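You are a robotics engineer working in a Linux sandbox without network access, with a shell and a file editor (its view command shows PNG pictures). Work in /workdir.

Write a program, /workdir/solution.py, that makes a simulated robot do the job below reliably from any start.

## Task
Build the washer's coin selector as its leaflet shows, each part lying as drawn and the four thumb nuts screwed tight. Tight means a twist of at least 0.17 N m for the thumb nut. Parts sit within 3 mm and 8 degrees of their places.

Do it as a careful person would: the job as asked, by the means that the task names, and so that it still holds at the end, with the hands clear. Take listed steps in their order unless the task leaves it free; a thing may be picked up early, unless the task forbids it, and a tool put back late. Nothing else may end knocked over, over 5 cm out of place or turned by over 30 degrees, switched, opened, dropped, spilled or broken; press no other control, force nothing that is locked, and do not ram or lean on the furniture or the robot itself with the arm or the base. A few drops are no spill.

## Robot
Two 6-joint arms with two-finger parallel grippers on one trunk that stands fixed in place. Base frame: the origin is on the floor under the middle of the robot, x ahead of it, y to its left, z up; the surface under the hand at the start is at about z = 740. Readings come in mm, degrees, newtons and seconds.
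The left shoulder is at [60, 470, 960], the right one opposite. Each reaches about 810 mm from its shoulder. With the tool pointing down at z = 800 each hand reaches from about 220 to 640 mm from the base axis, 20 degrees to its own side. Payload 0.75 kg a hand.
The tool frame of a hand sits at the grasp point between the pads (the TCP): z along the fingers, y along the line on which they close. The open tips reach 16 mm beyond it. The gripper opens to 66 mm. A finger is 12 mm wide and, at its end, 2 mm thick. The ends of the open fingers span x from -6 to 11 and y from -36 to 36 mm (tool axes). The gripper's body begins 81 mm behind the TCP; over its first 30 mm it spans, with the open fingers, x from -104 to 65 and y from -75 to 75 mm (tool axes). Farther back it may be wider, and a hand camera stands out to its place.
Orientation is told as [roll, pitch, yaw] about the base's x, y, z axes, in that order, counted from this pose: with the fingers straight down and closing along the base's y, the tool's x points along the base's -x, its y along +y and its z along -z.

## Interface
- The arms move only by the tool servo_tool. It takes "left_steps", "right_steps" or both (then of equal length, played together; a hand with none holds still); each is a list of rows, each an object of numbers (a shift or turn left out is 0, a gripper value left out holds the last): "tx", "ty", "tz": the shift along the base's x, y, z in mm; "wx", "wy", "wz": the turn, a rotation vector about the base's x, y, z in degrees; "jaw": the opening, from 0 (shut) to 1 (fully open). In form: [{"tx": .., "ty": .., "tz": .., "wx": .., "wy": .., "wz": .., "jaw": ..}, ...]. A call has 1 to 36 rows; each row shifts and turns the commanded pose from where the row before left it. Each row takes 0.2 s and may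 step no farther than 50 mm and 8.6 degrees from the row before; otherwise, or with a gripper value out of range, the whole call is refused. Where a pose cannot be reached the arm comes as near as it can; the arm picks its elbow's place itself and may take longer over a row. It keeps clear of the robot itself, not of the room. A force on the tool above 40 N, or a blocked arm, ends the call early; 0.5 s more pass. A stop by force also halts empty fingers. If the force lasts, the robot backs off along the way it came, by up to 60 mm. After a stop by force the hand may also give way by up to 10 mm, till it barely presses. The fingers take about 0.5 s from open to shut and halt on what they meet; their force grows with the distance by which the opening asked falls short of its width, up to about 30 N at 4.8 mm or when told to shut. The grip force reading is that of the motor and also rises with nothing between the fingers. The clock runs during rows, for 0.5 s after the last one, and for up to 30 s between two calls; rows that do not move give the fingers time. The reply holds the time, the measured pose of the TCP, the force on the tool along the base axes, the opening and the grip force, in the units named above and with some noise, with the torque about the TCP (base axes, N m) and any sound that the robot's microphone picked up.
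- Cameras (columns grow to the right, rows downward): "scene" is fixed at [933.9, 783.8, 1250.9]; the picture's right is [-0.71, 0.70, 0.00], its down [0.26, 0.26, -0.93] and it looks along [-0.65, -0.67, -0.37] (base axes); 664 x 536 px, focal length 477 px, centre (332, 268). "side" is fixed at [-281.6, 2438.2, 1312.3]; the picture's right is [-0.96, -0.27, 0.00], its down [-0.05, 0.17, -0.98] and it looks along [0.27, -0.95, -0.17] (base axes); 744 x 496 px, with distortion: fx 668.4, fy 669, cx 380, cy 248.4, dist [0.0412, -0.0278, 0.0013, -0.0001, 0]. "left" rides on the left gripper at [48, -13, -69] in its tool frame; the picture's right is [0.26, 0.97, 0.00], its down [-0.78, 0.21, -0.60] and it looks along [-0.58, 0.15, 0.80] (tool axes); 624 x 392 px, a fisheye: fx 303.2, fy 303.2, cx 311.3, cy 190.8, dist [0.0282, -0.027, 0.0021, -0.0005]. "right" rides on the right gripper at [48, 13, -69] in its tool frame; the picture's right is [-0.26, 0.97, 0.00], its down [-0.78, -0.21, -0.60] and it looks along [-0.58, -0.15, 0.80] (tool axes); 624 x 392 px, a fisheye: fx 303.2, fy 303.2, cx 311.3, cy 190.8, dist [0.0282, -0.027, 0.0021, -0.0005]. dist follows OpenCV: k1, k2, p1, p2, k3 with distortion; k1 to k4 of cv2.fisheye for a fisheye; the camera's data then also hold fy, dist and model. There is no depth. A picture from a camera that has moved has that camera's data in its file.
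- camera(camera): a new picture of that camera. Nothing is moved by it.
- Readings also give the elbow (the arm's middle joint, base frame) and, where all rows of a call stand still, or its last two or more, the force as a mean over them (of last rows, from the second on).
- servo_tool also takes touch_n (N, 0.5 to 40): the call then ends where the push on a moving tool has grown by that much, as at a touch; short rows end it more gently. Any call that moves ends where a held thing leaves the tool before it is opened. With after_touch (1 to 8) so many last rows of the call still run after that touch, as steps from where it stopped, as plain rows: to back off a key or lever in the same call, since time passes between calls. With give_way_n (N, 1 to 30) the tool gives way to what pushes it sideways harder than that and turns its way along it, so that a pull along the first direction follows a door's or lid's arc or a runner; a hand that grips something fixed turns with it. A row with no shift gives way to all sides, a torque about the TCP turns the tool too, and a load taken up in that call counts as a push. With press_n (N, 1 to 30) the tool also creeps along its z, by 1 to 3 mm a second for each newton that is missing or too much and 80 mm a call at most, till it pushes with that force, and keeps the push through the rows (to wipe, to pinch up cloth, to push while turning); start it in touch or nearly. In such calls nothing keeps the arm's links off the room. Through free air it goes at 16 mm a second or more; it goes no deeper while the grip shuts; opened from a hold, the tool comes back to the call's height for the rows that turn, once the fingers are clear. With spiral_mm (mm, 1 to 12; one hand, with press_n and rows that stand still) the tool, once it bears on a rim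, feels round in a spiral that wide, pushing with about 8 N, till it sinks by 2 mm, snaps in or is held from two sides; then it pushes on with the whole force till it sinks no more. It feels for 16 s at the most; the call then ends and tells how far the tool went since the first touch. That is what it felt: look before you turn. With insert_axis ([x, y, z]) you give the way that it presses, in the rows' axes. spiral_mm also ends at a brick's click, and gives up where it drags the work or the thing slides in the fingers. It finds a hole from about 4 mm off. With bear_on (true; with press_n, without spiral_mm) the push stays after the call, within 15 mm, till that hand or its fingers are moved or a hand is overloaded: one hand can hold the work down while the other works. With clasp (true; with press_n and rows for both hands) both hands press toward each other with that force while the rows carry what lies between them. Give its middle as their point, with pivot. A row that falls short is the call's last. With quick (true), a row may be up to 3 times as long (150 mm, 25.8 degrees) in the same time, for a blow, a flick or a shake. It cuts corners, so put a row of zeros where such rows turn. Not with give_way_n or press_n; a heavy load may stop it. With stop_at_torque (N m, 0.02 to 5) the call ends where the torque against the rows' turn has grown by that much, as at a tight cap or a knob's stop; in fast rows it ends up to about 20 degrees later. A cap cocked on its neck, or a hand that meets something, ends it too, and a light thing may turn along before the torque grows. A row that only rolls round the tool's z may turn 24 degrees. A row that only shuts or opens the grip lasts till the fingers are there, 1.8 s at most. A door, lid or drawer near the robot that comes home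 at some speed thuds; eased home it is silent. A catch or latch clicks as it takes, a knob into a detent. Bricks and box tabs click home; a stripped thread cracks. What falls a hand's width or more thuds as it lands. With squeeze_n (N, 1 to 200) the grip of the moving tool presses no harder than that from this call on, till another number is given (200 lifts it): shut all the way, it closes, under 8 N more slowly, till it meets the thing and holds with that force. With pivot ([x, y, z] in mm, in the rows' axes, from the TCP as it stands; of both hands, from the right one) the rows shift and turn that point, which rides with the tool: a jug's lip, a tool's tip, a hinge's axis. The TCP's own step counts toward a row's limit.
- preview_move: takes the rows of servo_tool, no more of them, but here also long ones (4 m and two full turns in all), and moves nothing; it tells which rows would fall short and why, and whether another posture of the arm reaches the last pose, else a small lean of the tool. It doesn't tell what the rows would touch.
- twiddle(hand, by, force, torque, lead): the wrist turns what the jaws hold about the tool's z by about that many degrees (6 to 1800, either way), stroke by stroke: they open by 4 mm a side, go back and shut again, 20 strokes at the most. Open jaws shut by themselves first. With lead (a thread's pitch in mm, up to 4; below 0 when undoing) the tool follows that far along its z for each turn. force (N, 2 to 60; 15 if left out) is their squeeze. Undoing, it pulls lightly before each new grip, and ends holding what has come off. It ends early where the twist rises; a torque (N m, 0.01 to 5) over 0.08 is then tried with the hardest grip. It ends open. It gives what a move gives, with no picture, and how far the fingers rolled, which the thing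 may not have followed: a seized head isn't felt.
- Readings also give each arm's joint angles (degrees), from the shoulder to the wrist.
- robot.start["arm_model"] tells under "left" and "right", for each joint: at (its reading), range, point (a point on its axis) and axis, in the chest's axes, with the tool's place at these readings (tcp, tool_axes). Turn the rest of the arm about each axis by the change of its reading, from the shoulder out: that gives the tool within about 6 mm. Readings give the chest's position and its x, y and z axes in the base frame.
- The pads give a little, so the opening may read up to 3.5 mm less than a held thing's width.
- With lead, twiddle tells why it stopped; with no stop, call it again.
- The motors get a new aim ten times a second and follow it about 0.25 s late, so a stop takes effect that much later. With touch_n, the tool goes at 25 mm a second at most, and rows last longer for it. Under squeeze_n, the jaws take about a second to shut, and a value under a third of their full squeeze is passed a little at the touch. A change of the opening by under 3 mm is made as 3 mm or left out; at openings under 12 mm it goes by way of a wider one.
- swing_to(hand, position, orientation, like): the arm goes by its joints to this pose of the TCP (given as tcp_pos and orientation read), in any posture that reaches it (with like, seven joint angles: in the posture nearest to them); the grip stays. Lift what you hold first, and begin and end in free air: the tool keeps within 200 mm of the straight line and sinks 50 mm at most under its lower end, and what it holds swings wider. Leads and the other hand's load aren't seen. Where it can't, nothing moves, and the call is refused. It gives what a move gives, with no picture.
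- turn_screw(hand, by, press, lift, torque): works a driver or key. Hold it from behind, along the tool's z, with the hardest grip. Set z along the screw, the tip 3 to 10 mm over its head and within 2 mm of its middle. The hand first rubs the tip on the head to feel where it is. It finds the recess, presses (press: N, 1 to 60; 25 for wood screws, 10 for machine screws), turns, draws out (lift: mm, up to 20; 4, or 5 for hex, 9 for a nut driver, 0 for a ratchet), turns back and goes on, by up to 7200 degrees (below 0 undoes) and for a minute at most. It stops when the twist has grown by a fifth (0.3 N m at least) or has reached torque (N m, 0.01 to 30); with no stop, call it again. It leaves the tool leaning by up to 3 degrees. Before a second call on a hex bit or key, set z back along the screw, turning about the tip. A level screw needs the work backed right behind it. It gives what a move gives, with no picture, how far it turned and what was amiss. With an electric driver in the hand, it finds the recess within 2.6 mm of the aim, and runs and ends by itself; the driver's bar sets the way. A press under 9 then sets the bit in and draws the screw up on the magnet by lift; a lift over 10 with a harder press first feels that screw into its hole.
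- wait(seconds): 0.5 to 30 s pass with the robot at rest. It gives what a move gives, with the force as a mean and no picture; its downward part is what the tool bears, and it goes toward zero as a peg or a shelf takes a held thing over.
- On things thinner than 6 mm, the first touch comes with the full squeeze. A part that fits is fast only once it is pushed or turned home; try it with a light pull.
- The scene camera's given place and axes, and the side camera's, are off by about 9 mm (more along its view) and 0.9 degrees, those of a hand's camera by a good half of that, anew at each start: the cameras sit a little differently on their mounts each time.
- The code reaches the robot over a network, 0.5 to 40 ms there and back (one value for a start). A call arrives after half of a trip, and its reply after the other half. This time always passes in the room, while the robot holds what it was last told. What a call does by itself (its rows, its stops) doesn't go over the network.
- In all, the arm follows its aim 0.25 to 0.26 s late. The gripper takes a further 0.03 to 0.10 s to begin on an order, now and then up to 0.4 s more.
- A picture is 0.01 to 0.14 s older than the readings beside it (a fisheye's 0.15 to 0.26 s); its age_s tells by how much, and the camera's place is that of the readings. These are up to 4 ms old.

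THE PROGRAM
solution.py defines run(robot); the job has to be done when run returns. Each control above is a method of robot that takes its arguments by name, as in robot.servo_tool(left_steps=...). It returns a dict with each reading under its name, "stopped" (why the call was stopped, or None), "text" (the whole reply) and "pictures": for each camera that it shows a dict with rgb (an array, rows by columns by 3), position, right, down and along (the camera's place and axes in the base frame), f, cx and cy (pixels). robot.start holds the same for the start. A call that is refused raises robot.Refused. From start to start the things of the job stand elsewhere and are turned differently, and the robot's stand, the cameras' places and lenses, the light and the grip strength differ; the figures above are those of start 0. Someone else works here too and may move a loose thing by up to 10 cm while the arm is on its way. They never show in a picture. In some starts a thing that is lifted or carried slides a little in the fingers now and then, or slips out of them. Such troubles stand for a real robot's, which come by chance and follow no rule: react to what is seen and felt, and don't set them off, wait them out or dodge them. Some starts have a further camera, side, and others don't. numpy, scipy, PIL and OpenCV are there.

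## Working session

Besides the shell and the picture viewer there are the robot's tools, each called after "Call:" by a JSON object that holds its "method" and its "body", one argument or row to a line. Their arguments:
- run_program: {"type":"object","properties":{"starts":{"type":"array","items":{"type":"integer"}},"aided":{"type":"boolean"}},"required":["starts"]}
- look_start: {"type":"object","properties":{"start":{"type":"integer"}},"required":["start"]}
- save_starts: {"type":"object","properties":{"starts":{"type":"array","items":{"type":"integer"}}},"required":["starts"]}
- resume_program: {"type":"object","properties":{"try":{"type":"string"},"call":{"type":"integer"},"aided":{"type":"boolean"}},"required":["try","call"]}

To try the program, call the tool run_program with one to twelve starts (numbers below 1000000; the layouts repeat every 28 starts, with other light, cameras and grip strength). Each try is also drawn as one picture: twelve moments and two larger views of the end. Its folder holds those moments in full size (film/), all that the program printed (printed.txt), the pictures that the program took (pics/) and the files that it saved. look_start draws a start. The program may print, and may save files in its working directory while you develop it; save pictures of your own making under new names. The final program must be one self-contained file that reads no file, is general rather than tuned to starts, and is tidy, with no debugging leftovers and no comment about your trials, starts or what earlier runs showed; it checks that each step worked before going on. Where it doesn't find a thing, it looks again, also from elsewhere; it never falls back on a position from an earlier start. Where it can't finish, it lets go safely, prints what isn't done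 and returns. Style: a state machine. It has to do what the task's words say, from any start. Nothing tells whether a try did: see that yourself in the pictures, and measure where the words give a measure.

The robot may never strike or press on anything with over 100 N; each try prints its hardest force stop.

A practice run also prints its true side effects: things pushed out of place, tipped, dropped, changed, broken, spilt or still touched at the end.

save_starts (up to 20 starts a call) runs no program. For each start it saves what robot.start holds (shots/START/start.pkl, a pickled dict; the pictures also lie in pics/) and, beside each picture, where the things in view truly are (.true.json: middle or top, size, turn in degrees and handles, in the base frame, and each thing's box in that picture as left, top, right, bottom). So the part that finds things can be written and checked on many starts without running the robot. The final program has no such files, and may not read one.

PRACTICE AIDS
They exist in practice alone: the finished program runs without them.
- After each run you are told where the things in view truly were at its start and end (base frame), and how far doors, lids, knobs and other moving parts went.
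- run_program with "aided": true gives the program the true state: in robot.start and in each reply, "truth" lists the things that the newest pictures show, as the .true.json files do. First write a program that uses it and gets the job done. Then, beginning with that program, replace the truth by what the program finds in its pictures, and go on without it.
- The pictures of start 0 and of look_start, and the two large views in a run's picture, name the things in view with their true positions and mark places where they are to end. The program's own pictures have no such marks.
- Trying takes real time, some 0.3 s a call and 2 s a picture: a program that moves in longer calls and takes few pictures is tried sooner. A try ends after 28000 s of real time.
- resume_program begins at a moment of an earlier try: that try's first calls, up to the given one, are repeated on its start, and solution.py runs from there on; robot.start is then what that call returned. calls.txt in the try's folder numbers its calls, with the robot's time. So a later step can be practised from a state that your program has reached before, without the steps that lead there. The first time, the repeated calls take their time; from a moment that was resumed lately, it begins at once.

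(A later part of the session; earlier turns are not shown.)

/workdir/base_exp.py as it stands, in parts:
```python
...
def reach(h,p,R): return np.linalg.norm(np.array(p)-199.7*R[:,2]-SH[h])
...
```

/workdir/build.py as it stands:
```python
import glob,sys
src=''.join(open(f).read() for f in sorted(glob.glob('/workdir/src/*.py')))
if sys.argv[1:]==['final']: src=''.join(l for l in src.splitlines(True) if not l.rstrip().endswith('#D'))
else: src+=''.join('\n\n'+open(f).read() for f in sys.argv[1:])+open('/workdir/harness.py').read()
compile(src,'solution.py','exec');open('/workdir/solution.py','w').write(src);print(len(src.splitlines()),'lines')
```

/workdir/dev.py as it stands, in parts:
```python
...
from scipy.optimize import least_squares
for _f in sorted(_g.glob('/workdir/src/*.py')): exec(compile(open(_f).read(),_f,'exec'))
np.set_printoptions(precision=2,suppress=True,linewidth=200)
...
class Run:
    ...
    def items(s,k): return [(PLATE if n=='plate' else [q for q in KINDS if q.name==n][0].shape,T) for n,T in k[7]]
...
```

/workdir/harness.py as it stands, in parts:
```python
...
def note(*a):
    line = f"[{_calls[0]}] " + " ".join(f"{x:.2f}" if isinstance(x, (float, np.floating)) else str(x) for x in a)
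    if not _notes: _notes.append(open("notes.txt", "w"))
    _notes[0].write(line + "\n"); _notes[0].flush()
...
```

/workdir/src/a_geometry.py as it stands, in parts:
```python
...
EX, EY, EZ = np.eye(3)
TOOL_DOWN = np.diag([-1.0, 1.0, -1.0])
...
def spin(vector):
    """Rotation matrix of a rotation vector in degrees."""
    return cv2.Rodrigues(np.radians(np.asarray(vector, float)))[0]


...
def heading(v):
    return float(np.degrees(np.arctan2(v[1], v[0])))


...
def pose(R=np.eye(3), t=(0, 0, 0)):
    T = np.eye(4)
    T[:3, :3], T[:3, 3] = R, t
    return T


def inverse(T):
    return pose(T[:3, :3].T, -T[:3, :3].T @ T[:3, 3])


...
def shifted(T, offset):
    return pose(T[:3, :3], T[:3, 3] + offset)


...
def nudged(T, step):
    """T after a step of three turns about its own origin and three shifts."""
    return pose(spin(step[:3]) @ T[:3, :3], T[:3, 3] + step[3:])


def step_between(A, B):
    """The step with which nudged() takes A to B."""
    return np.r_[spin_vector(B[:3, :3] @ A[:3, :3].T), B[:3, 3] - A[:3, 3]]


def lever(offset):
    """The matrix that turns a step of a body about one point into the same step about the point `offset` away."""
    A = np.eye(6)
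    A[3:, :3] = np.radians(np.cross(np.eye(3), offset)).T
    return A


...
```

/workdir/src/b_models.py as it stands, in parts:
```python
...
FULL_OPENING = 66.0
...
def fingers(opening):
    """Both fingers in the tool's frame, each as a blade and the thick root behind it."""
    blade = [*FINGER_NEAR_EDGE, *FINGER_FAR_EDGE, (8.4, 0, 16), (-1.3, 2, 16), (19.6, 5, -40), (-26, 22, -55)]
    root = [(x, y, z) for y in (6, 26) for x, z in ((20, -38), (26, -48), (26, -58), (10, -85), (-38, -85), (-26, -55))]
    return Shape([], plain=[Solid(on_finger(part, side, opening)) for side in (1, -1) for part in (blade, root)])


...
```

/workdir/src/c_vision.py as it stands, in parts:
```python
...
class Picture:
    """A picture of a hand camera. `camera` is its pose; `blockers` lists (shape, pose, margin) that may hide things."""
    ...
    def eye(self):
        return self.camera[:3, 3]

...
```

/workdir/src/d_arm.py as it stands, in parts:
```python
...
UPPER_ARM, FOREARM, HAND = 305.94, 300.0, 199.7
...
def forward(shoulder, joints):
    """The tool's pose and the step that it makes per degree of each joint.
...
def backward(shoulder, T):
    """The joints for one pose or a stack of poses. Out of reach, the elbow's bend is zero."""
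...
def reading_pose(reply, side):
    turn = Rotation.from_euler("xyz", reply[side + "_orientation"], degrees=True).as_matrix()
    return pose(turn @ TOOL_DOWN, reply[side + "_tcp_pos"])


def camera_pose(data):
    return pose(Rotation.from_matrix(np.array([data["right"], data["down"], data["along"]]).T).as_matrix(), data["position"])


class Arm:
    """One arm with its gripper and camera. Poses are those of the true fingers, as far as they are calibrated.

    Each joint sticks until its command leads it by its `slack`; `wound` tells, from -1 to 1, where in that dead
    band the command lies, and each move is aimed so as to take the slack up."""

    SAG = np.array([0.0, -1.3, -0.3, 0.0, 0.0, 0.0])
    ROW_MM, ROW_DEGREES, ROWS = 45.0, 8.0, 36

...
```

```bash
cd /workdir && cat runs/014_start23/notes.txt | cut -c1-300 | grep follow | head; cat > /tmp/a.py <<'EOF'
import sys; sys.path.insert(0,'/workdir')
from dev import *
r=Run('runs/014_start23')
for n in (4,6,8,10,11,12,13,14,16,17,19):
    e=r.calls[n]
    print(n,e[0],{k:(v if not isinstance(v,list) else (len(v),v[0],v[-1])) for k,v in e[2].items()});print('    ',e[3]['text'].replace('\n',' | ')[:420])
EOF
python3 /tmp/a.py | cut -c1-620
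```

```text
[10] follow left 5 want [ 0.25  1.16 -0.05  0.06 -1.25  0.15] miss [ 0.04 -0.21  0.01 -0.06 -0.02  0.07] mm [ 0.5  -0.35  1.79] 
[11] follow left 4 want [-0.04  0.61  0.1   0.08 -0.49 -0.11] miss [ 0.07  0.15  0.41  0.17  0.11 -0.24] mm [-1.2   3.25 -3.11] 
[12] follow left 2 want [-0.07 -0.15 -0.41 -0.17 -0.11  0.24] miss [-0.3  -0.93 -0.05 -0.2  -0.16 -0.17] mm [-0.4  -4.75  8.39] 
[13] follow left 3 want [0.3  0.93 0.05 0.2  0.16 0.17] miss [ 0.07  0.28  0.28 -0.12 -0.09  0.41] mm [-1.2   1.85 -3.71] stopped in row 3 (left hand): the force on the tool passed its limit at 40 N (the readings are from after the stop); the commanded pose is now the measured one
[14] follow left 2 want [-0.07 -0.28 -0.28  0.12  0.09 -0.41] miss [ 0.01  0.24 -0.42  0.04  0.41 -0.29] mm [ 0.5  -0.15 -0.21] 
4 servo_tool {'left_steps': (8, {}, {}), 'press_n': 5, 'insert_axis': (3, 0, -1)}
     time_s: 309.5 | left_tcp_pos: [382.6, 87.4, 815.5] | left_orientation: [-2.4, 2.1, 178.9] | left_force: [-5.6, 6.2, 8.5] | left_mean force: [-5.23, 6.67, 8.58] | left_wrist_torque: [0.07, 0.1, 0.04] | left_grip_width: 23.3 | left_finger_force: 32.9 | left_joint angles: [51.1, 39.3, 0.0, 78.3, -3.6, 62.8, -128.3] | left_elbow: [207.9, 286.0, 1153.8] | right_tcp_pos: [303.4, -424.9, 950.3] | right_orientation: [1.3, -2
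6 swing_to {'hand': 'left', 'position': (3, 385.6679324737536, 828.3149571133761), 'orientation': (3, -1.1722102396334746, 178.95599469307416), 'like': (7, 51.1, -128.3)}
     time_s: 310.3 | left_tcp_pos: [382.0, 88.1, 813.1] | left_orientation: [-2.7, 1.9, 178.9] | left_force: [1.4, -1.3, -4.0] | left_wrist_torque: [-0.22, -0.16, -0.02] | left_grip_width: 23.3 | left_finger_force: 33.1 | left_joint angles: [51.1, 39.6, 0.0, 78.3, -3.6, 62.9, -128.3] | left_elbow: [208.8, 285.0, 1153.1] | right_tcp_pos: [303.4, -424.9, 950.3] | right_orientation: [1.3, -2.8, 1.9] | right_force: [0.1, 0.7,
8 servo_tool {'left_steps': (1, {'jaw': 0.5454545454545454}, {'jaw': 0.5454545454545454})}
     time_s: 311.3 | left_tcp_pos: [382.4, 87.6, 813.1] | left_orientation: [-2.5, 2.0, 178.9] | left_force: [8.3, -9.7, -2.7] | left_mean force: [5.59, -6.61, -2.8] | left_wrist_torque: [0.21, 0.2, 0.05] | left_grip_width: 36.3 | left_finger_force: 0.1 | left_joint angles: [51.1, 39.6, 0.0, 78.3, -3.6, 62.7, -128.3] | left_elbow: [208.8, 285.0, 1153.1] | right_tcp_pos: [303.4, -424.9, 950.3] | right_orientation: [1.3, -2
10 servo_tool {'left_steps': (5, {'wx': 0.6786430403583498, 'wy': 0.5650743504523148, 'wz': -0.05491652061150406, 'tx': 0.3808261358914251, 'ty': 2.4062489619251863, 'tz': -12.179962020814969}, {})}
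     time_s: 312.8 | left_tcp_pos: [385.6, 87.4, 805.0] | left_orientation: [-2.2, 2.2, 178.9] | left_force: [-6.9, 6.2, 2.9] | left_wrist_torque: [0.21, 0.17, 0.03] | left_grip_width: 36.3 | left_finger_force: 0.1 | left_joint angles: [50.8, 40.6, 0.0, 78.3, -3.6, 61.4, -128.6] | left_elbow: [212.1, 284.2, 1148.9] | right_tcp_pos: [303.4, -424.9, 950.3] | right_orientation: [1.3, -2.8, 1.9] | right_force: [0.3, 0.3, 1.1]
11 servo_tool {'left_steps': (4, {'wx': 0.7953982871024606, 'wy': 0.6619628496354814, 'wz': 0.4268180795554996, 'tx': -3.8637331946346194, 'ty': 4.6894293558166, 'tz': -6.499293567998848}, {})}
     time_s: 314.1 | left_tcp_pos: [383.9, 91.0, 796.1] | left_orientation: [-3.0, 1.8, 179.1] | left_force: [-2.6, 3.6, 2.3] | left_wrist_torque: [-0.14, -0.14, 0.03] | left_grip_width: 36.3 | left_finger_force: 0.0 | left_joint angles: [50.9, 41.3, 0.0, 78.9, -3.9, 61.0, -128.1] | left_elbow: [213.1, 282.0, 1146.0] | right_tcp_pos: [303.4, -424.9, 950.3] | right_orientation: [1.3, -2.8, 1.9] | right_force: [-0.3, -0.4, 
12 servo_tool {'left_steps': (2, {'wx': -3.227458945111817, 'wy': -1.9729677430972443, 'wz': -0.39483845150687774, 'tx': 7.227346785150928, 'ty': -12.635166429270924, 'tz': 26.859864644254912}, {})}
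     time_s: 315.1 | left_tcp_pos: [384.7, 83.0, 807.6] | left_orientation: [-1.4, 2.7, 178.9] | left_force: [5.5, -4.8, -5.8] | left_wrist_torque: [0.09, 0.18, 0.07] | left_grip_width: 36.3 | left_finger_force: 0.0 | left_joint angles: [51.2, 40.3, 0.0, 78.3, -3.4, 60.8, -128.3] | left_elbow: [209.9, 284.0, 1150.0] | right_tcp_pos: [303.4, -424.9, 950.3] | right_orientation: [1.3, -2.8, 1.9] | right_force: [0.2, 0.3, 0.2
13 servo_tool {'left_steps': (3, {'wx': 3.300065780084064, 'wy': 2.1152720513625143, 'wz': 0.1799919240070127, 'tx': -4.125631839774087, 'ty': 13.81307725683709, 'tz': -26.47074892651176}, {})}
     time_s: 316.4 | left_tcp_pos: [383.9, 89.6, 795.5] | left_orientation: [-2.7, 1.7, 178.6] | left_force: [0.4, -0.1, 1.8] | left_wrist_torque: [-0.06, 0.05, 0.01] | left_grip_width: 36.3 | left_finger_force: 0.0 | left_joint angles: [50.8, 41.4, 0.0, 78.7, -3.6, 60.8, -128.8] | left_elbow: [213.9, 281.1, 1144.9] | right_tcp_pos: [303.4, -424.9, 950.3] | right_orientation: [1.3, -2.8, 1.9] | right_force: [0.2, 0.1, 0.8
14 servo_tool {'left_steps': (2, {'wx': -1.203652275154203, 'wy': -1.3088354508960873, 'wz': 0.25213813346754743, 'tx': 3.392561459707508, 'ty': -5.767258190041176, 'tz': 14.894305852888692}, {})}
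     time_s: 317.3 | left_tcp_pos: [385.6, 87.6, 799.0] | left_orientation: [-2.6, 2.0, 179.2] | left_force: [3.1, -2.6, -7.2] | left_wrist_torque: [-0.15, -0.2, -0.05] | left_grip_width: 36.3 | left_finger_force: 0.0 | left_joint angles: [50.9, 41.4, 0.0, 77.9, -3.7, 61.4, -128.1] | left_elbow: [213.0, 280.8, 1144.9] | right_tcp_pos: [303.4, -424.9, 950.3] | right_orientation: [1.3, -2.8, 1.9] | right_force: [-0.7, 0.4, 
16 servo_tool {'left_steps': (14, {'jaw': 0.5151515151515151}, {'jaw': 0}), 'squeeze_n': 15}
     time_s: 322.0 | left_tcp_pos: [390.4, 83.4, 813.9] | left_orientation: [0.1, -1.2, 97.4] | left_force: [-1.5, 2.1, 2.8] | left_wrist_torque: [-0.08, -0.02, 0.04] | left_grip_width: 0.0 | left_finger_force: 1.7 | left_joint angles: [49.7, 41.3, 0.0, 74.8, -0.6, 64.9, 147.3] | left_elbow: [217.1, 285.1, 1146.0] | right_tcp_pos: [303.4, -424.9, 950.3] | right_orientation: [1.3, -2.8, 1.9] | right_force: [-0.1, -0.4, 0.3
17 servo_tool {'left_steps': (13, {'wx': -0.1021864422414564, 'wy': 0.4740731914448796, 'wz': -23.07182678589626}, {'wx': -0.1021864422414564, 'wy': 0.4740731914448796, 'wz': -23.07182678589626}), 'stop_at_torque': 0.1}
     time_s: 325.2 | left_tcp_pos: [390.1, 81.2, 814.1] | left_orientation: [-1.8, -0.4, 157.7] | left_force: [7.6, -8.0, 3.8] | left_wrist_torque: [0.19, 0.09, -0.01] | left_grip_width: 0.0 | left_finger_force: 1.9 | left_joint angles: [50.2, 41.7, 0.0, 74.1, -1.6, 65.4, -151.4] | left_elbow: [215.9, 282.1, 1144.1] | right_tcp_pos: [303.4, -424.9, 950.3] | right_orientation: [1.3, -2.8, 1.9] | right_force: [-0.6, -0.4, -
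19 servo_tool {'left_steps': (15, {'jaw': 0.5151515151515151}, {'jaw': 0}), 'squeeze_n': 15}
     time_s: 330.5 | left_tcp_pos: [385.4, 81.7, 810.6] | left_orientation: [0.6, -2.3, 98.5] | left_force: [1.7, -3.6, -0.9] | left_wrist_torque: [0.24, 0.12, 0.01] | left_grip_width: 22.2 | left_finger_force: 15.1 | left_joint angles: [50.3, 42.1, 0.0, 74.2, -0.7, 66.0, 149.1] | left_elbow: [217.1, 280.8, 1143.1] | right_tcp_pos: [303.4, -424.9, 950.3] | right_orientation: [1.3, -2.8, 1.9] | right_force: [0.2, -0.2, -0.
```

```bash
cd /workdir && cat > an5.py <<'EOF'
from dev import *
def track(d):
    r=Run('runs/'+d);out=[];cmd={'left':None,'right':None};prev={}
    for n in sorted(r.calls):
        name,_,k,q=r.calls[n]
        if name=='camera': continue
        for side in('left','right'):
            sh=np.array([60,470*(1 if side=='left' else -1),960.]);T=reading_pose(q,side);j=backward(sh,T);moved=False;last=None
            if name=='swing_to' and k['hand']==side:
                cmd[side]=pose(Rotation.from_euler('xyz',k['orientation'],degrees=True).as_matrix()@TOOL_DOWN,k['position']);moved=True;tag='swing'
            elif name=='servo_tool' and side+'_steps' in k:
                moved=True;tag='servo'
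                if q['stopped']: cmd[side]=T;tag='stop'
                elif 'press_n' in k: cmd[side]=None
                elif cmd[side] is not None:
                    for row in k[side+'_steps']:
                        s=np.array([row.get(a,0) for a in('wx','wy','wz','tx','ty','tz')],float);cmd[side]=nudged(cmd[side],s)
            elif name=='twiddle' and k['hand']==side: cmd[side]=None
            if moved and cmd[side] is not None:
                c=backward(sh,cmd[side]);out.append((n,side,tag,j,c-j,j-prev.get(side,j),cmd[side][:3,3]-T[:3,3]))
            prev[side]=j
    return out
if __name__=='__main__':
    for n,side,tag,j,lead,dj,dp in track(sys.argv[1])[int(sys.argv[2]):int(sys.argv[3])]: print(n,side[0],tag,j.round(0),'lead',lead,'moved',dj.round(1),'dz %.1f'%dp[2])
EOF
python3 an5.py 014_start23 0 12; echo; python3 an5.py 012_start23 0 45; echo; python3 an5.py 013_start25 0 4
```

```text
6 l swing [-51. -39.  67.   4.  63. 128.] lead [ 0.02 -1.59 -0.28 -0.04 -0.1   0.04] moved [-0.   0.3 -0.   0.   0.1 -0. ] dz 15.2
8 l servo [-51. -39.  67.   4.  63. 128.] lead [-0.   -1.57 -0.32  0.01  0.14  0.01] moved [ 0.  -0.   0.  -0.1 -0.2  0. ] dz 15.2
10 l servo [-51. -38.  67.   4.  61. 129.] lead [ 0.11 -0.27 -0.77  0.25 -0.06  0.13] moved [ 0.3  0.9 -0.  -0.  -1.3  0.2] dz 6.0
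11 l servo [-51. -37.  68.   4.  61. 128.] lead [-0.26 -0.42 -0.19  0.05 -0.16 -0.03] moved [ 0.   0.8  0.5  0.3 -0.4 -0.3] dz 4.5
12 l servo [-51. -39.  67.   3.  61. 128.] lead [ 0.05 -1.63 -1.13 -0.14  0.    0.49] moved [-0.4 -1.1 -0.5 -0.4 -0.3  0.1] dz 19.9
13 l stop [-51. -37.  67.   3.  61. 129.] lead [0. 0. 0. 0. 0. 0.] moved [0.4 1.2 0.3 0.1 0.1 0.6] dz 0.0
14 l servo [-51. -37.  67.   4.  61. 128.] lead [-0.16 -1.34  0.09  0.12 -0.25  0.11] moved [-0.1 -0.  -0.7  0.2  0.5 -0.7] dz 11.4
16 l servo [ -50.  -37.   64.    1.   65. -147.] lead [-0.69 -0.54  1.8   1.31 -1.92 -1.02] moved [   1.2   -0.1   -3.2   -3.     3.5 -275.5] dz -3.5
17 l servo [-50. -37.  63.   2.  65. 151.] lead [-0.18 -0.01  0.83  0.37 -0.27  0.22] moved [ -0.5   0.4  -0.7   0.9   0.5 298.8] dz -3.7
19 l servo [ -50.  -37.   63.    1.   66. -149.] lead [-0.22 -0.77  1.51  1.52 -1.8  -0.93] moved [  -0.1    0.4   -0.    -0.8    0.7 -300.6] dz -0.2
20 l stop [-51. -36.  62.  -1.  67. -78.] lead [0. 0. 0. 0. 0. 0.] moved [-0.7  0.2 -0.4 -2.   1.2 71.1] dz 0.0
22 l servo [-51. -37.  63.  -1.  67. -75.] lead [ 0.04  0.08 -0.29  0.03  0.51 -0.08] moved [-0.  -0.1  0.3 -0.  -0.5  3.1] dz 0.7

69 l stop [ -42.  -18.   32.    2.   75. -146.] lead [0. 0. 0. 0. 0. 0.] moved [ 0.   3.4  0.2 -0.1 -3.7  0.1] dz 0.0
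70 l swing [ -42.  -18.   32.    2.   75. -146.] lead [-0.02 -1.33 -0.21  0.09 -0.11 -0.05] moved [ 0.   0.  -0.1 -0.1  0.1  0. ] dz 14.8
71 l servo [ -42.  -19.   35.    1.   73. -146.] lead [ 0.18 -2.22  0.36 -0.05  0.45 -0.01] moved [-0.  -1.4  2.8 -0.1 -2.1 -0. ] dz 20.7
74 l swing [ -42.  -19.   35.    1.   73. -146.] lead [-0.09 -0.96 -0.69  0.12 -0.01 -0.07] moved [-0.  -0.  -0.2 -0.   0.2 -0. ] dz 13.4
75 l servo [ -42.  -19.   36.    1.   72. -146.] lead [-0.1  -0.84 -0.93  0.12  0.48 -0.07] moved [ 0.  -0.1  0.2  0.  -0.5 -0. ] dz 13.4
76 l servo [ -42.  -22.   33.    1.   78. -146.] lead [-0.04 -2.32 -0.75  0.07  0.36 -0.13] moved [-0.1 -2.8 -2.7  0.1  5.8  0.1] dz 27.7
78 l servo [ -9. -98. 121.   1.  67.  -8.] lead [ 0.36 -0.71 -0.15 -0.   -0.1   0.49] moved [ 33.3 -75.6  88.5  -0.6 -10.9 137.9] dz 3.6
103 r swing [  43.  -23.   42.   -1.   68. -139.] lead [ 0.08 -1.15 -0.55 -0.06 -0.14  0.04] moved [-0.   0.  -0.2  0.1  0.3  0.1] dz 14.6
104 r servo [  43.  -23.   42.   -1.   68. -138.] lead [ 0.07 -1.11 -0.65  0.01  0.12 -0.09] moved [ 0.  -0.   0.1 -0.1 -0.3  0.1] dz 14.6
105 r servo [  43.  -27.   40.   -1.   74. -139.] lead [ 0.   -2.37 -0.89  0.16  0.2  -0.19] moved [ 0.1 -3.3 -2.2  0.   5.6 -0.2] dz 28.8
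107 r servo [ 18. -81.  99.   0.  70. -27.] lead [-0.3  -1.25 -0.27  0.22  0.07  0.03] moved [-24.9 -54.2  59.    1.3  -4.2 111.5] dz 8.9
108 r servo [ 10. -97. 119.   1.  65.   7.] lead [ 0.08 -0.69 -0.18  0.08 -0.11  0.41] moved [ -8.2 -16.2  20.8   0.6  -4.4  34.6] dz 3.9
109 l servo [-30. -61. 109.   2.  42. 150.] lead [ 0.08 -0.18  0.1  -0.22 -0.11  0.49] moved [-21.5  36.7 -12.1   1.4 -24.8 158. ] dz 0.8
111 l servo [-30. -57. 107.   1.  42. 150.] lead [ 0.13 -0.18 -0.42 -0.13 -0.14  0.24] moved [-0.1  4.4 -2.9 -1.4 -0.   0.6] dz 2.5
113 l servo [-30. -55. 107.   1.  39. 150.] lead [ 0.23 -0.18  0.01  0.17 -0.08  0.02] moved [ 0.2  2.4  0.7  0.3 -2.7 -0.3] dz 1.1
114 l servo [-30. -54. 106.   2.  40. 150.] lead [-0.2  -0.24 -0.6   0.07  0.12 -0.11] moved [-0.   0.3 -0.8  0.2  0.5  0.1] dz 3.4
115 l servo [-30. -54. 106.   1.  40. 150.] lead [-0.19 -0.25 -0.58  0.28  0.08 -0.28] moved [-0.   0.  -0.  -0.2  0.   0.2] dz 3.4
116 l servo [-30. -59. 106.   1.  44. 150.] lead [-0.15 -1.29 -0.72  0.14  0.13 -0.18] moved [-0.  -4.5 -0.3  0.1  4.  -0.1] dz 10.8
118 l servo [-51. -39.  65.   3.  67. 128.] lead [-0.01 -0.61  0.2  -0.   -0.63  0.27] moved [-21.   19.5 -41.1   2.   23.1 -21.8] dz 4.3
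120 l servo [-51. -40.  67.   3.  64. 129.] lead [ 0.17 -2.13  0.28  0.05 -0.55  0.02] moved [ 0.3 -0.7  1.8 -0.5 -3.4  0.8] dz 17.5
122 l servo [-51. -40.  67.   4.  64. 128.] lead [-0.08 -0.27 -0.5   0.15 -0.02  0.09] moved [-0.2  0.2 -0.   0.7 -0.  -1.2] dz 4.8
123 l servo [-51. -39.  66.   3.  64. 129.] lead [ 0.21 -0.21 -0.69  0.17 -0.04 -0.09] moved [ 0.1  0.6 -0.6 -0.3  0.5  0.8] dz 5.1
124 l servo [-51. -39.  66.   4.  64. 128.] lead [ 0.24 -0.4  -0.42  0.14 -0.12  0.1 ] moved [ 0.   0.2 -0.5  0.4  0.1 -0.8] dz 5.5
125 l servo [-51. -39.  66.   4.  63. 128.] lead [ 0.15  0.33  0.27 -0.27 -0.5   0.4 ] moved [ 0.1 -0.1  0.6  0.1 -1.1  0.2] dz -4.2
127 l servo [-51. -39.  67.   3.  63. 129.] lead [-0.16 -1.69 -0.23 -0.11  0.74 -0.13] moved [ 0.1 -0.2  0.8 -0.5 -0.1  0.7] dz 15.9
129 l servo [-53. -42.  71.   7.  59. 125.] lead [-0.07 -1.75 -0.27  0.28 -0.1  -0.22] moved [-1.6 -2.3  3.9  4.  -4.1 -4.3] dz 16.7
130 l servo [-52. -41.  70.   8.  59. 125.] lead [ 0.29 -0.19 -0.71  0.13 -0.17  0.12] moved [ 0.   0.4 -1.   0.4 -0.1 -0. ] dz 5.1
131 l servo [-52. -41.  70.   8.  59. 125.] lead [ 0.31 -0.35  0.09 -0.18 -0.41  0.04] moved [ 0.1  0.2  0.2 -0.   0.1  0.3] dz 2.6
132 l servo [-52. -40.  71.   8.  57. 124.] lead [ 0.24 -0.16 -0.33 -0.11 -0.05  0.06] moved [ 0.1  0.5  0.9 -0.1 -1.8 -0.4] dz 2.9
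134 l servo [-52. -37.  71.   8.  54. 124.] lead [-0.11 -0.44  0.19  0.15 -0.41 -0.09] moved [ 0.1  3.2  0.3  0.2 -3.2 -0.3] dz 3.1
137 l swing [-52. -37.  71.   8.  54. 124.] lead [ 0.07 -1.09 -0.59  0.05 -0.08  0.05] moved [-0.   0.  -0.2  0.   0.4 -0. ] dz 12.3
138 l servo [-52. -37.  71.   8.  54. 124.] lead [ 0.07 -1.05 -0.66  0.01  0.08  0.08] moved [-0.  -0.   0.1  0.  -0.2 -0. ] dz 12.2
139 l servo [-52. -42.  70.   7.  60. 125.] lead [ 0.05 -2.14 -0.92  0.11  0.5   0.18] moved [ 0.  -4.2 -1.3 -0.6  5.5  0.8] dz 23.3
141 l servo [-35. -66. 118.  17.  56.  31.] lead [ 0.13  0.06 -0.09  0.18 -0.37  0.12] moved [ 16.8 -24.   48.5  10.1  -4.1 -93.6] dz -0.4
143 l servo [-36. -60. 117.  18.  52.  30.] lead [-0.15  0.22 -0.92  0.23 -0.1  -0.11] moved [-0.2  5.6 -1.8  0.7 -3.8 -1.1] dz 0.8
145 l servo [-36. -57. 116.  19.  49.  29.] lead [-0.11 -0.03 -0.48  0.11 -0.3  -0.12] moved [-0.   3.2 -0.5  0.8 -2.3 -1.3] dz 0.7
146 l servo [-36. -57. 116.  19.  49.  29.] lead [ 0.37 -1.3   0.43  0.14 -0.32 -0.12] moved [-0.  -0.5  0.1 -0.3 -0.1  0.3] dz 4.9
147 l servo [-35. -57. 117.  19.  49.  29.] lead [ 0.32 -0.1  -0.05  0.26 -0.17  0.07] moved [ 0.3  0.7  0.6  0.2 -0.2 -0.5] dz 0.5
148 l servo [-35. -57. 116.  19.  49.  29.] lead [ 0.05 -1.49 -0.37  0.33  0.06 -0.24] moved [-0.  -0.5 -0.8 -0.3  0.3  0.8] dz 7.9
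149 l servo [-35. -57. 116.  19.  50.  29.] lead [ 0.07 -1.51 -0.17  0.28 -0.29  0.05] moved [-0.   0.  -0.2  0.1  0.4 -0.3] dz 7.2
150 l servo [-36. -62. 116.  18.  54.  31.] lead [ 0.12 -1.08 -0.45 -0.01  0.2   0.1 ] moved [-0.1 -4.7  0.1 -0.8  3.8  1.7] dz 6.3
152 l servo [ -56.  -25.   40.  -12.   59. -140.] lead [ 0.04 -0.41 -0.55 -0.26 -0.02  0.16] moved [ -20.4   37.2  -76.1  -29.7    5.1 -170.8] dz 7.9
154 l servo [ -55.  -21.   32.  -11.   65. -141.] lead [ 0.03 -0.52 -0.86  0.12  0.23 -0.17] moved [ 0.4  4.  -7.7  0.7  5.9 -1.1] dz 10.7
156 l servo [ -56.  -21.   34.   -9.   62. -142.] lead [-0.35 -2.33  0.59 -0.08 -0.6   0.03] moved [-0.7 -0.4  1.9  1.9 -2.2 -1. ] dz 22.7
157 l servo [ -57.  -21.   34.   -9.   62. -142.] lead [-0.15 -1.01  0.14 -0.27 -0.46  0.09] moved [-0.4  0.1 -0.3 -0.1 -0.2  0.2] dz 10.9

47 r swing [ 31. -35.  52.  -0.  76.   1.] lead [ 0.   -2.21 -0.95  0.08  0.26 -0.02] moved [-0.  -0.5 -1.9 -0.1  5.4 -0. ] dz 25.1
48 r swing [ 31. -35.  53.  -0.  73.   1.] lead [ 0.   -0.43  0.21  0.1  -0.38 -0.02] moved [-0.   0.2  1.1 -0.  -3.6  0. ] dz 2.9
49 r swing [ 31. -35.  52.  -0.  76.   1.] lead [-0.01 -2.17 -1.01  0.08  0.28 -0.03] moved [ 0.  -0.2 -1.1  0.   3.6 -0. ] dz 25.0
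50 r swing [ 31. -35.  53.  -0.  73.   1.] lead [-0.02 -0.47  0.26  0.1  -0.39 -0.05] moved [ 0.   0.3  1.  -0.  -3.6  0. ] dz 3.1
```

```bash
cd /workdir && grep -v '>>' runs/013_start25/notes.txt | cut -c1-200 | sed -n '3,48p'
```

```text
[3] A [559.4 201.9 853.6] [-28.1  -39.17  59.86  -0.45  55.11   2.1 ] [ 519.3 -200.1  852.9] [ 30.55 -36.09  53.08  -0.31  73.42   0.74]
[4] A [559.2 200.3 853.4] [-28.27 -39.03  59.66  -0.4   55.18   1.91] [ 519.3 -200.1  853.7] [ 30.55 -36.15  53.02  -0.31  73.53   0.54]
[5] A [559.1 200.6 852.7] [-28.24 -39.03  59.79  -0.4   55.04   1.94] [ 519.1 -200.2  852.2] [ 30.55 -36.02  53.08  -0.31  73.44   0.54]
[6] A [558.1 201.1 852.6] [-28.25 -39.24  60.21  -0.4   54.84   1.93] [ 518.6 -200.5  852. ] [ 30.55 -36.06  53.19  -0.31  73.47   0.54]
[7] A [559.4 200.3 852.4] [-28.26 -38.92  59.65  -0.4   55.07   1.92] [ 519.8 -199.8  853.7] [ 30.55 -36.02  52.78  -0.31  73.64   0.54]
[8] A [558.7 200.7 853.1] [-28.24 -39.14  59.91  -0.43  55.03   2.05] [ 518.6 -200.5  852.8] [ 30.55 -36.11  53.13  -0.31  73.58   0.54]
[9] A [560.3 200.2 853.9] [-28.21 -38.86  59.24  -0.44  55.43   2.08] [ 519.1 -200.2  853.8] [ 30.55 -36.2   53.11  -0.31  73.5    0.54]
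[10] A [559.6 200.7 853.4] [-28.2  -39.    59.6   -0.45  55.21   2.1 ] [ 519.5 -199.7  853.6] [ 30.58 -36.06  52.87  -0.31  73.59   0.56]
[11] A [559.4 200.8 853.5] [-28.21 -39.05  59.67  -0.41  55.18   1.97] [ 519.3 -199.8  853.7] [ 30.58 -36.11  52.96  -0.31  73.56   0.57]
[12] A [558.8 200.9 852.8] [-28.23 -39.12  59.93  -0.41  54.99   1.95] [ 519.1 -200.3  853. ] [ 30.54 -36.16  53.19  -0.31  73.38   0.53]
[13] A [559.4 200.7 852.3] [-28.22 -38.95  59.73  -0.41  55.02   1.96] [ 518.9 -200.4  853.2] [ 30.54 -36.15  53.12  -0.31  73.53   0.53]
[14] A [558.6 201.  852.7] [-28.23 -39.15  60.02  -0.41  54.93   1.95] [ 519.4 -200.1  854.5] [ 30.55 -36.18  52.93  -0.31  73.66   0.53]
[15] A [559.6 200.6 853.6] [-28.22 -39.01  59.57  -0.41  55.24   1.96] [ 519.3 -200.2  854.6] [ 30.54 -36.22  52.98  -0.31  73.65   0.53]
[16] A [559.1 200.8 853.6] [-28.22 -39.11  59.77  -0.41  55.15   1.96] [ 519.  -200.3  854. ] [ 30.55 -36.17  53.    -0.31  73.67   0.54]
[17] A [559.4 200.6 852.7] [-28.23 -38.97  59.69  -0.41  55.09   1.95] [ 519.9 -199.8  853.8] [ 30.55 -36.    52.73  -0.31  73.67   0.53]
[18] A [559.2 200.7 852.2] [-28.23 -38.98  59.8   -0.41  54.98   1.95] [ 519.4 -200.1  853.3] [ 30.55 -36.1   53.01  -0.31  73.49   0.53]
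[19] B [558.9 200.5 852.2] [-28.26 -38.95  59.74  -0.39  55.12   1.91] [ 519.3 -200.2  852.9] [ 30.54 -36.1   53.1   -0.31  73.41   0.53]
[20] B [558.8 200.6 851.9] [-28.26 -38.96  59.81  -0.4   55.06   1.91] [ 519.3 -200.2  852.6] [ 30.54 -36.01  52.98  -0.31  73.53   0.53]
[21] B [558.9 200.8 851.6] [-28.23 -38.93  59.83  -0.4   55.01   1.94] [ 519.3 -200.2  852.4] [ 30.54 -35.99  52.99  -0.31  73.5    0.53]
[22] B [558.8 200.8 851.4] [-28.24 -38.94  59.87  -0.4   54.97   1.94] [ 519.2 -200.2  852.2] [ 30.55 -36.    53.04  -0.31  73.46   0.54]
[23] B [558.4 201.3 850.4] [-28.21 -38.92  60.02  -0.41  54.9    1.97] [ 518.9 -200.6  851.9] [ 30.53 -36.08  53.25  -0.31  73.33   0.52]
[24] B [558.3 201.3 850.1] [-28.22 -38.91  60.07  -0.4   54.84   1.96] [ 518.9 -200.6  851.7] [ 30.53 -35.99  53.12  -0.31  73.47   0.51]
[25] B [558.2 201.4 849.9] [-28.21 -38.92  60.13  -0.41  54.79   1.97] [ 518.8 -200.7  851.5] [ 30.52 -36.    53.19  -0.31  73.41   0.51]
[26] B [558.  201.3 849.4] [-28.24 -38.85  60.08  -0.4   54.87   1.94] [ 518.6 -200.6  851.1] [ 30.54 -36.    53.27  -0.31  73.33   0.53]
[27] C [558.  201.3 849.4] [-28.24 -38.85  60.08  -0.4   54.87   1.94] [ 518.6 -200.7  850.9] [ 30.53 -36.    53.31  -0.31  73.3    0.52]
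[28] C [558.  201.3 849.1] [-28.24 -38.82  60.1   -0.4   54.83   1.94] [ 518.7 -200.5  850.6] [ 30.55 -35.94  53.25  -0.31  73.29   0.54]
[29] C [558.  201.4 848.2] [-28.23 -38.7   60.04  -0.39  54.87   1.95] [ 519.  -200.3  850.2] [ 30.55 -35.91  53.28  -0.31  73.14   0.54]
[30] C [558.1 201.4 848.1] [-28.22 -38.68  60.01  -0.4   54.87   1.96] [ 518.8 -200.6  850.2] [ 30.53 -35.98  53.41  -0.31  73.07   0.52]
[31] C [558.8 200.9 848. ] [-28.23 -38.62  59.96  -0.4   54.66   1.95] [ 518.7 -200.7  850. ] [ 30.53 -35.92  53.34  -0.31  73.19   0.52]
[32] C [558.7 201.  847.8] [-28.23 -38.63  60.02  -0.4   54.61   1.95] [ 519.2 -200.4  849.7] [ 30.53 -35.92  53.4   -0.31  72.92   0.52]
[33] C [559.  200.8 847.7] [-28.23 -38.61  60.03  -0.41  54.49   1.95] [ 519.2 -200.4  849.2] [ 30.53 -35.89  53.44  -0.31  72.85   0.52]
[34] C [559.  200.8 847.5] [-28.23 -38.6   60.04  -0.41  54.46   1.95] [ 519.2 -200.3  848.2] [ 30.54 -35.73  53.34  -0.31  72.89   0.53]
[35] E [559.  200.9 846.1] [-28.22 -38.5   60.14  -0.41  54.26   1.97] [ 519.1 -200.4  847.5] [ 30.53 -35.79  53.59  -0.31  72.6    0.53]
[36] E [559.3 200.5 844.3] [-28.24 -38.32  60.2   -0.41  53.92   1.95] [ 518.5 -200.9  843.6] [ 30.52 -35.6   54.02  -0.31  72.08   0.52]
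[37] E [559.5 200.7 842.4] [-28.2  -38.15  60.28  -0.45  53.68   2.11] [ 518.1 -200.8  841.2] [ 30.55 -35.33  54.01  -0.31  72.03   0.55]
[38] E [559.2 200.9 840. ] [-28.2  -38.03  60.54  -0.46  53.29   2.12] [ 518.5 -200.7  840.3] [ 30.54 -35.26  54.05  -0.31  71.81   0.54]
[39] E [559.2 201.  838.8] [-28.19 -37.94  60.62  -0.46  53.12   2.13] [ 519.1 -200.5  838.5] [ 30.52 -35.06  54.04  -0.31  71.52   0.52]
[40] E [558.8 201.  836.4] [-28.21 -37.81  60.87  -0.46  52.74   2.11] [ 519.6 -200.2  838. ] [ 30.53 -35.05  54.12  -0.31  71.23   0.53]
[41] E [558.3 201.2 833. ] [-28.22 -37.45  60.85  -0.44  52.7    2.09] [ 519.5 -200.2  835.3] [ 30.53 -34.71  54.03  -0.31  71.19   0.53]
[42] E [559.1 201.  832. ] [-28.2  -37.32  60.86  -0.46  52.37   2.13] [ 519.3 -200.1  833.3] [ 30.55 -34.51  54.05  -0.31  71.06   0.55]
[43] S [559.  201.  831.7] [-28.2  -37.31  60.9   -0.46  52.31   2.12] [ 519.2 -200.2  833.1] [ 30.55 -34.52  54.12  -0.31  71.01   0.55]
[44] S [558.9 201.1 831.5] [-28.2  -37.32  60.96  -0.46  52.26   2.13] [ 519.2 -200.2  832.9] [ 30.55 -34.51  54.13  -0.31  70.98   0.55]
[45] S [558.8 201.3 831.5] [-28.18 -37.3   60.9   -0.46  52.4    2.14] [ 519.3 -200.2  832.7] [ 30.54 -34.47  54.1   -0.31  70.97   0.54]
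[46] S [558.7 201.3 831.3] [-28.19 -37.3   60.94  -0.46  52.36   2.13] [ 519.2 -200.2  832.5] [ 30.55 -34.48  54.15  -0.31  70.93   0.55]
[48] D [ 518.4 -201.1  839.6] [ 30.54 -34.81  53.34  -0.41  72.67   0.56] 61.90
[50] D [ 518.4 -200.8  839.4] [ 30.57 -34.76  53.29  -0.41  72.67   0.59] 63.50
```

```bash
cd /workdir && cat > an6.py <<'EOF'
from an5 import *
rows=[]
for d in('011_start25','012_start23','012_start25'):
    last={}
    for n,side,tag,j,lead,dj,dp in track(d):
        if tag=='stop': last[side]=0
        if tag=='swing': last[side]=1
        if tag=='servo' and last.get(side): rows.append(np.r_[j,lead,dj])
R=np.array(rows);print(len(R))
j=R[:,:6];reach=305.94*np.cos(np.radians(j[:,1]))+300*np.cos(np.radians(j[:,1]+j[:,2]))
for k in range(6):
    for s in(1,-1):
        m=(R[:,12+k]*s>0.6)&(R[:,12+k]*s<7)
        A=np.c_[np.ones(m.sum()),(reach[m]-500)/100];y=R[m,6+k];c=np.linalg.lstsq(A,y,rcond=None)[0]
        print(k,s,m.sum(),'lead at 500: %.2f per100 %.2f sd %.2f median %.2f'%(c[0],c[1],np.std(y-A@c),np.median(y)))
EOF
python3 an6.py
```

```text
194
0 1 5 lead at 500: 0.05 per100 0.05 sd 0.10 median 0.06
0 -1 4 lead at 500: -0.21 per100 -0.17 sd 0.08 median -0.21
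1 1 44 lead at 500: -0.13 per100 -0.02 sd 0.38 median -0.16
1 -1 33 lead at 500: -1.92 per100 -0.34 sd 0.56 median -2.04
2 1 35 lead at 500: -0.33 per100 -0.23 sd 0.87 median -0.26
2 -1 47 lead at 500: -1.00 per100 -0.24 sd 1.21 median -0.92
3 1 27 lead at 500: 0.00 per100 -0.09 sd 0.26 median 0.06
3 -1 18 lead at 500: -0.08 per100 0.00 sd 0.21 median -0.05
4 1 42 lead at 500: 0.27 per100 0.09 sd 0.72 median 0.20
4 -1 59 lead at 500: 0.02 per100 0.03 sd 0.50 median -0.08
5 1 29 lead at 500: 0.08 per100 0.05 sd 0.27 median 0.03
5 -1 27 lead at 500: -0.02 per100 0.06 sd 0.35 median -0.07
```

```bash
cd /workdir && cp src/d_arm.py old_d_arm.py && python3 - <<'EOF'
s=open('src/d_arm.py').read()
i=s.index('class Arm:')
s=s[:i]+'''def usual_lead(joints, ways):
    """By how much the command leads joints that last ran the given ways (1, -1, or 0 for neither)."""
    reach = (UPPER_ARM * np.cos(np.radians(joints[1])) + FOREARM * np.cos(np.radians(joints[1] + joints[2]))) / 500
    sag = np.array([0, -1.1 * reach, -0.35, 0, 0, 0])
    return sag + ways * np.array([0.15, 0.85 * reach, 0.55, 0.1, 0.3, 0.1])


class Arm:
    """One arm with its gripper and camera. Poses are those of the true fingers, as far as they are calibrated.

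    The joints sag, and stick until their command leads them far enough. So the command is kept track of, and exact
    moves end with each joint running the same way every time, which makes its lead repeat."""

    ROWS = 36
    ROW_KEYS = ("wx", "wy", "wz", "tx", "ty", "tz")

    def __init__(self, robot, side):
        self.robot, self.side = robot, side
        self.sign = 1 if side == "left" else -1
        self.shoulder = np.array([60.0, 470.0 * self.sign, 960.0])
        self.offsets, self.flange = np.zeros(6), np.eye(4)
        self.given_mount = inverse(reading_pose(robot.start, side)) @ camera_pose(robot.start["pictures"][side])
        self.mount = self.given_mount
        self.command, self.ways, self.trim = None, np.zeros(6), np.zeros(6)
        self.held = None
        self.take_in(robot.start)

    def take_in(self, reply):
        self.reply = reply
        self.joints = backward(self.shoulder, reading_pose(reply, self.side))
        self.opening = float(reply[self.side + "_grip_width"])

    def pose_at(self, joints):
        return forward(self.shoulder, joints + self.offsets)[0] @ self.flange

    def joints_for(self, T):
        return backward(self.shoulder, T @ inverse(self.flange)) - self.offsets

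    @property
    def tool(self):
        return self.pose_at(self.joints)

    def look(self, blockers=()):
        data = self.robot.camera(camera=self.side)["pictures"][self.side]
        self.joints = backward(self.shoulder, camera_pose(data) @ inverse(self.given_mount))
        return self.picture(data, self.joints, self.opening, blockers)

    def picture(self, data, joints, opening, blockers=()):
        tool = self.pose_at(joints)
        picture = Picture(data, tool @ self.mount, [(fingers(round(opening)), tool, 1.0), *blockers])
        picture.arm, picture.data, picture.joints, picture.opening, picture.tool = self, data, joints, opening, tool
        return picture

    def relax(self):
        """Sets the command to where it just holds the arm up."""
        self.command, self.ways = forward(self.shoulder, self.joints + usual_lead(self.joints, 0))[0], np.zeros(6)
        angles = Rotation.from_matrix(self.command[:3, :3] @ TOOL_DOWN).as_euler("xyz", degrees=True)
        self.take_in(self.robot.swing_to(hand=self.side, position=self.command[:3, 3].tolist(), orientation=angles.tolist(),
                                         like=list(self.reply[self.side + "_joint angles"])))

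    def rows_through(self, aims):
        """The rows that take the command through these joint values."""
        if self.command is None:
            self.relax()
        rows, last = [], self.command
        for aim in aims:
            T = forward(self.shoulder, aim)[0]
            step = step_between(last, T)
            count = int(max(np.linalg.norm(step[:3]) / 8.5, np.linalg.norm(step[3:]) / 49)) + 1
            rows += [dict(zip(self.ROW_KEYS, (step / count).tolist())) for _ in range(count)]
            last = T
        return rows

    def play(self, rows, **options):
        """Plays rows, in as many calls as they need. Returns why they were stopped, or None."""
        for first in range(0, len(rows), self.ROWS):
            self.take_in(self.robot.servo_tool(**{self.side + "_steps": rows[first:first + self.ROWS]}, **options))
            if self.reply["stopped"] or "press_n" in options:
                self.command = None
                return self.reply["stopped"]
        for row in rows:
            self.command = nudged(self.command, np.array([row.get(key, 0.0) for key in self.ROW_KEYS]))
        return None

    def aims_along(self, path):
        """The commands that draw the joints along a path."""
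        aims, last = [], self.joints
        for joints in path:
            moves = np.abs(joints - last) > 0.05
            self.ways, last = np.where(moves, np.sign(joints - last), self.ways), np.where(moves, joints, last)
            aims.append(joints + usual_lead(joints, self.ways))
        return aims

    def line(self, T, step_mm=15.0, start=None):
        """The joint path of a straight move to T."""
        start = self.tool if start is None else start
        step = step_between(start, T)
        count = int(max(np.linalg.norm(step[:3]) / 8, np.linalg.norm(step[3:]) / step_mm)) + 1
        return [self.joints_for(nudged(start, step * (k + 1) / count)) for k in range(count)]

    def route(self, T, floor):
        """The joint path that rises until the TCP is at the height `floor`, goes over, and comes straight down on T."""
        start = self.tool
        ends = [shifted(end, EZ * max(0.0, floor - end[2, 3])) for end in (start, T)]
        a, b = (self.joints_for(end) for end in ends)
        span = np.abs(b - a)
        count = int(max(span[:3].max() / 4.2, span[3:].max() / 7.5, np.linalg.norm(ends[1][:3, 3] - ends[0][:3, 3]) / 40)) + 1
        path = self.line(ends[0], 20.0) if ends[0][2, 3] > start[2, 3] + 1 else []
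        for k in range(count):
            between = self.pose_at(a + (b - a) * (k + 1) / count)
            path.append(self.joints_for(shifted(between, EZ * max(0.0, floor - between[2, 3]))))
        return path + (self.line(T, 15.0, ends[1]) if ends[1][2, 3] > T[2, 3] + 1 else [])

    def follow(self, path, opening=None):
        rows = self.rows_through(self.aims_along(path)) + [{}]
        if opening is not None:
            rows[0]["jaw"] = opening / FULL_OPENING
        return self.play(rows)

    def set_opening(self, opening, **options):
        return self.play([{"jaw": float(np.clip(opening / FULL_OPENING, 0, 1))}], **options)
'''
open('src/d_arm.py','w').write(s)
EOF
cat > exp5.py <<'EOF'
def down(x,y,z,yaw=0,lean=0): return pose(spin(EZ*yaw)@spin(-EY*lean)@TOOL_DOWN,(x,y,z))
def tip_err(arm,T): return lever(20*arm.tool[:3,2])@step_between(T,arm.tool)
def frozen(arm,T,fix):
    q=arm.joints_for(T)
    if not fix: return q
    free=[k for k in range(6) if k not in fix];q[fix]=arm.joints[fix];W=np.diag([.1,.1,1,1,1,1])
    for _ in range(2):
        P,J=forward(arm.shoulder,q+arm.offsets);A=W@lever(20*P[:3,2]);q[free]+=np.linalg.lstsq((A@J)[:,free],A@step_between(P@arm.flange,T),rcond=None)[0]
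    return q
def approach(arm,T,fix,first,mode):
    q=frozen(arm,T,fix);d=q-frozen(arm,shifted(T,5*EZ),fix)
    if first: arm.tail=np.where(np.abs(d)>.05,np.sign(d),1);arm.trim=np.zeros(6)
    s=arm.tail.copy();s[fix]=0;top=q-s*np.maximum(np.abs(d),.25)
    end=q+usual_lead(q,s)+arm.trim*np.abs(s);back=top+usual_lead(top,-s)+arm.trim*np.abs(s)
    if mode=='swing':
        for a in(back,end):
            arm.command=forward(arm.shoulder,a)[0];ang=Rotation.from_matrix(arm.command[:3,:3]@TOOL_DOWN).as_euler('xyz',degrees=True)
            arm.take_in(arm.robot.swing_to(hand=arm.side,position=arm.command[:3,3].tolist(),orientation=ang.tolist(),like=list(arm.reply[arm.side+'_joint angles'])))
    else:
        rows=arm.rows_through([back,back,back+.7*(end-back),back+.9*(end-back),end])+[{}]
        arm.play(rows)
    arm.ways=s;arm.lead=end-arm.joints;arm.asked=end-q;miss=arm.joints-q;arm.trim-=miss*np.abs(s)*(.9 if first else .6);return miss
def run(robot):
    L,R=arms=[Arm(robot,s) for s in('left','right')]
    R.follow(R.route(down(300,-430,940),900))
    rnd=np.random.default_rng(int(robot.start['left_tcp_pos'][0]))
    for trial in range(40):
        x,y=rnd.uniform(400,560),rnd.uniform(20,160);r=np.hypot(x-60,y-470);lean=np.degrees(np.arcsin(np.clip((r-570)/200,0,.6)))
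        az=heading([x-60,y-470]);yaw=rnd.choice([0,90,-90]) if lean<8 else 0
        T=pose(spin(EZ*(az+rnd.uniform(-30,30)))@spin(-EY*lean)@spin(EZ*yaw)@TOOL_DOWN,(x,y,835))
        mode=('all','waist','both','swing')[trial%4];fix={'waist':[0],'both':[0,2]}.get(mode,[])
        L.follow(L.route(shifted(T,6*EZ),880));out=[tip_err(L,shifted(T,6*EZ))[3:]]
        for i in range(4):
            if i==1: T=shifted(T,rnd.normal(size=3))
            m=approach(L,T,fix if i else [],i==0,mode);out.append(tip_err(L,T)[3:])
            if i==0: first=L.lead
        D=shifted(T,-7*EZ)
        L.play(L.rows_through([frozen(L,shifted(T,-k*EZ),fix)+L.lead for k in(2.5,5,7)])+[{}]);out.append(tip_err(L,D)[3:])
        B=spin(EZ*az);note('T',mode,int(r),*[list((o@B).round(1)) for o in out],'rot',tip_err(L,D)[:3],'lead',first,L.tail)
EOF
python3 build.py exp5.py
```

```text
1149 lines
```

Call:
{"method": "run_program", "body": {
  "starts": [25]
}}

```text
start 25: the program ran to its end; ended at 483 s after 283 calls; force stops 0; side effects: none; picture: runs/015_start25/film.png
truly, at the start (base frame, mm): long coin ramp middle [364.0, 49.0, 758.0], turned 149.0 degrees; short coin ramp middle [317.0, -324.0, 758.0], turned -152.0 degrees; parting wedge middle [518.0, -268.0, 758.0], turned 160.0 degrees; brake magnet middle [428.0, -128.0, 758.0], turned 8.0 degrees; gauge roller middle [399.0, -378.0, 758.0], turned 65.0 degrees; bounce anvil middle [578.0, -322.0, 758.0], turned -43.0 degrees; coin cradle middle [445.0, 138.0, 758.0], turned -50.0 degrees; return lever middle [387.0, -302.0, 758.0], turned 69.0 degrees; counting switch middle [346.0, -44.0, 758.0], turned 4.0 degrees; selector cover middle [540.0, 275.0, 776.0], turned -90.0 degrees; cover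 spacer middle [300.0, -43.0, 759.0], turned 11.0 degrees; cover spacer middle [599.0, 12.0, 759.0], turned 78.0 degrees; cover spacer middle [300.0, 273.0, 759.0], turned 95.0 degrees; cover spacer middle [424.0, 411.0, 759.0], turned 134.0 degrees; thumb nut middle [324.0, 217.0, 757.0], turned -82.0 degrees; thumb nut middle [611.0, 96.0, 757.0], turned -34.0 degrees
truly, at the end (base frame, mm): long coin ramp middle [364.0, 49.0, 758.0], turned 149.0 degrees; short coin ramp middle [317.0, -324.0, 758.0], turned -152.0 degrees; parting wedge middle [518.0, -268.0, 758.0], turned 160.0 degrees; brake magnet middle [428.0, -128.0, 758.0], turned 8.0 degrees; gauge roller middle [399.0, -378.0, 758.0], turned 65.0 degrees; bounce anvil middle [578.0, -322.0, 758.0], turned -43.0 degrees; coin cradle middle [445.0, 138.0, 758.0], turned -50.0 degrees; return lever middle [387.0, -302.0, 758.0], turned 69.0 degrees; counting switch middle [346.0, -44.0, 758.0], turned 4.0 degrees; selector cover middle [540.0, 275.0, 776.0], turned -90.0 degrees; cover spacer middle [300.0, -43.0, 759.0], turned 11.0 degrees; cover spacer middle [599.0, 12.0, 759.0], turned 78.0 degrees; cover spacer middle [300.0, 273.0, 759.0], turned 95.0 degrees; cover spacer middle [424.0, 411.0, 759.0], turned 134.0 degrees; thumb nut middle [324.0, 217.0, 757.0], turned -82.0 degrees; thumb nut middle [611.0, 96.0, 757.0], turned -34.0 degrees
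calls 283 real 319 cpu 2
```

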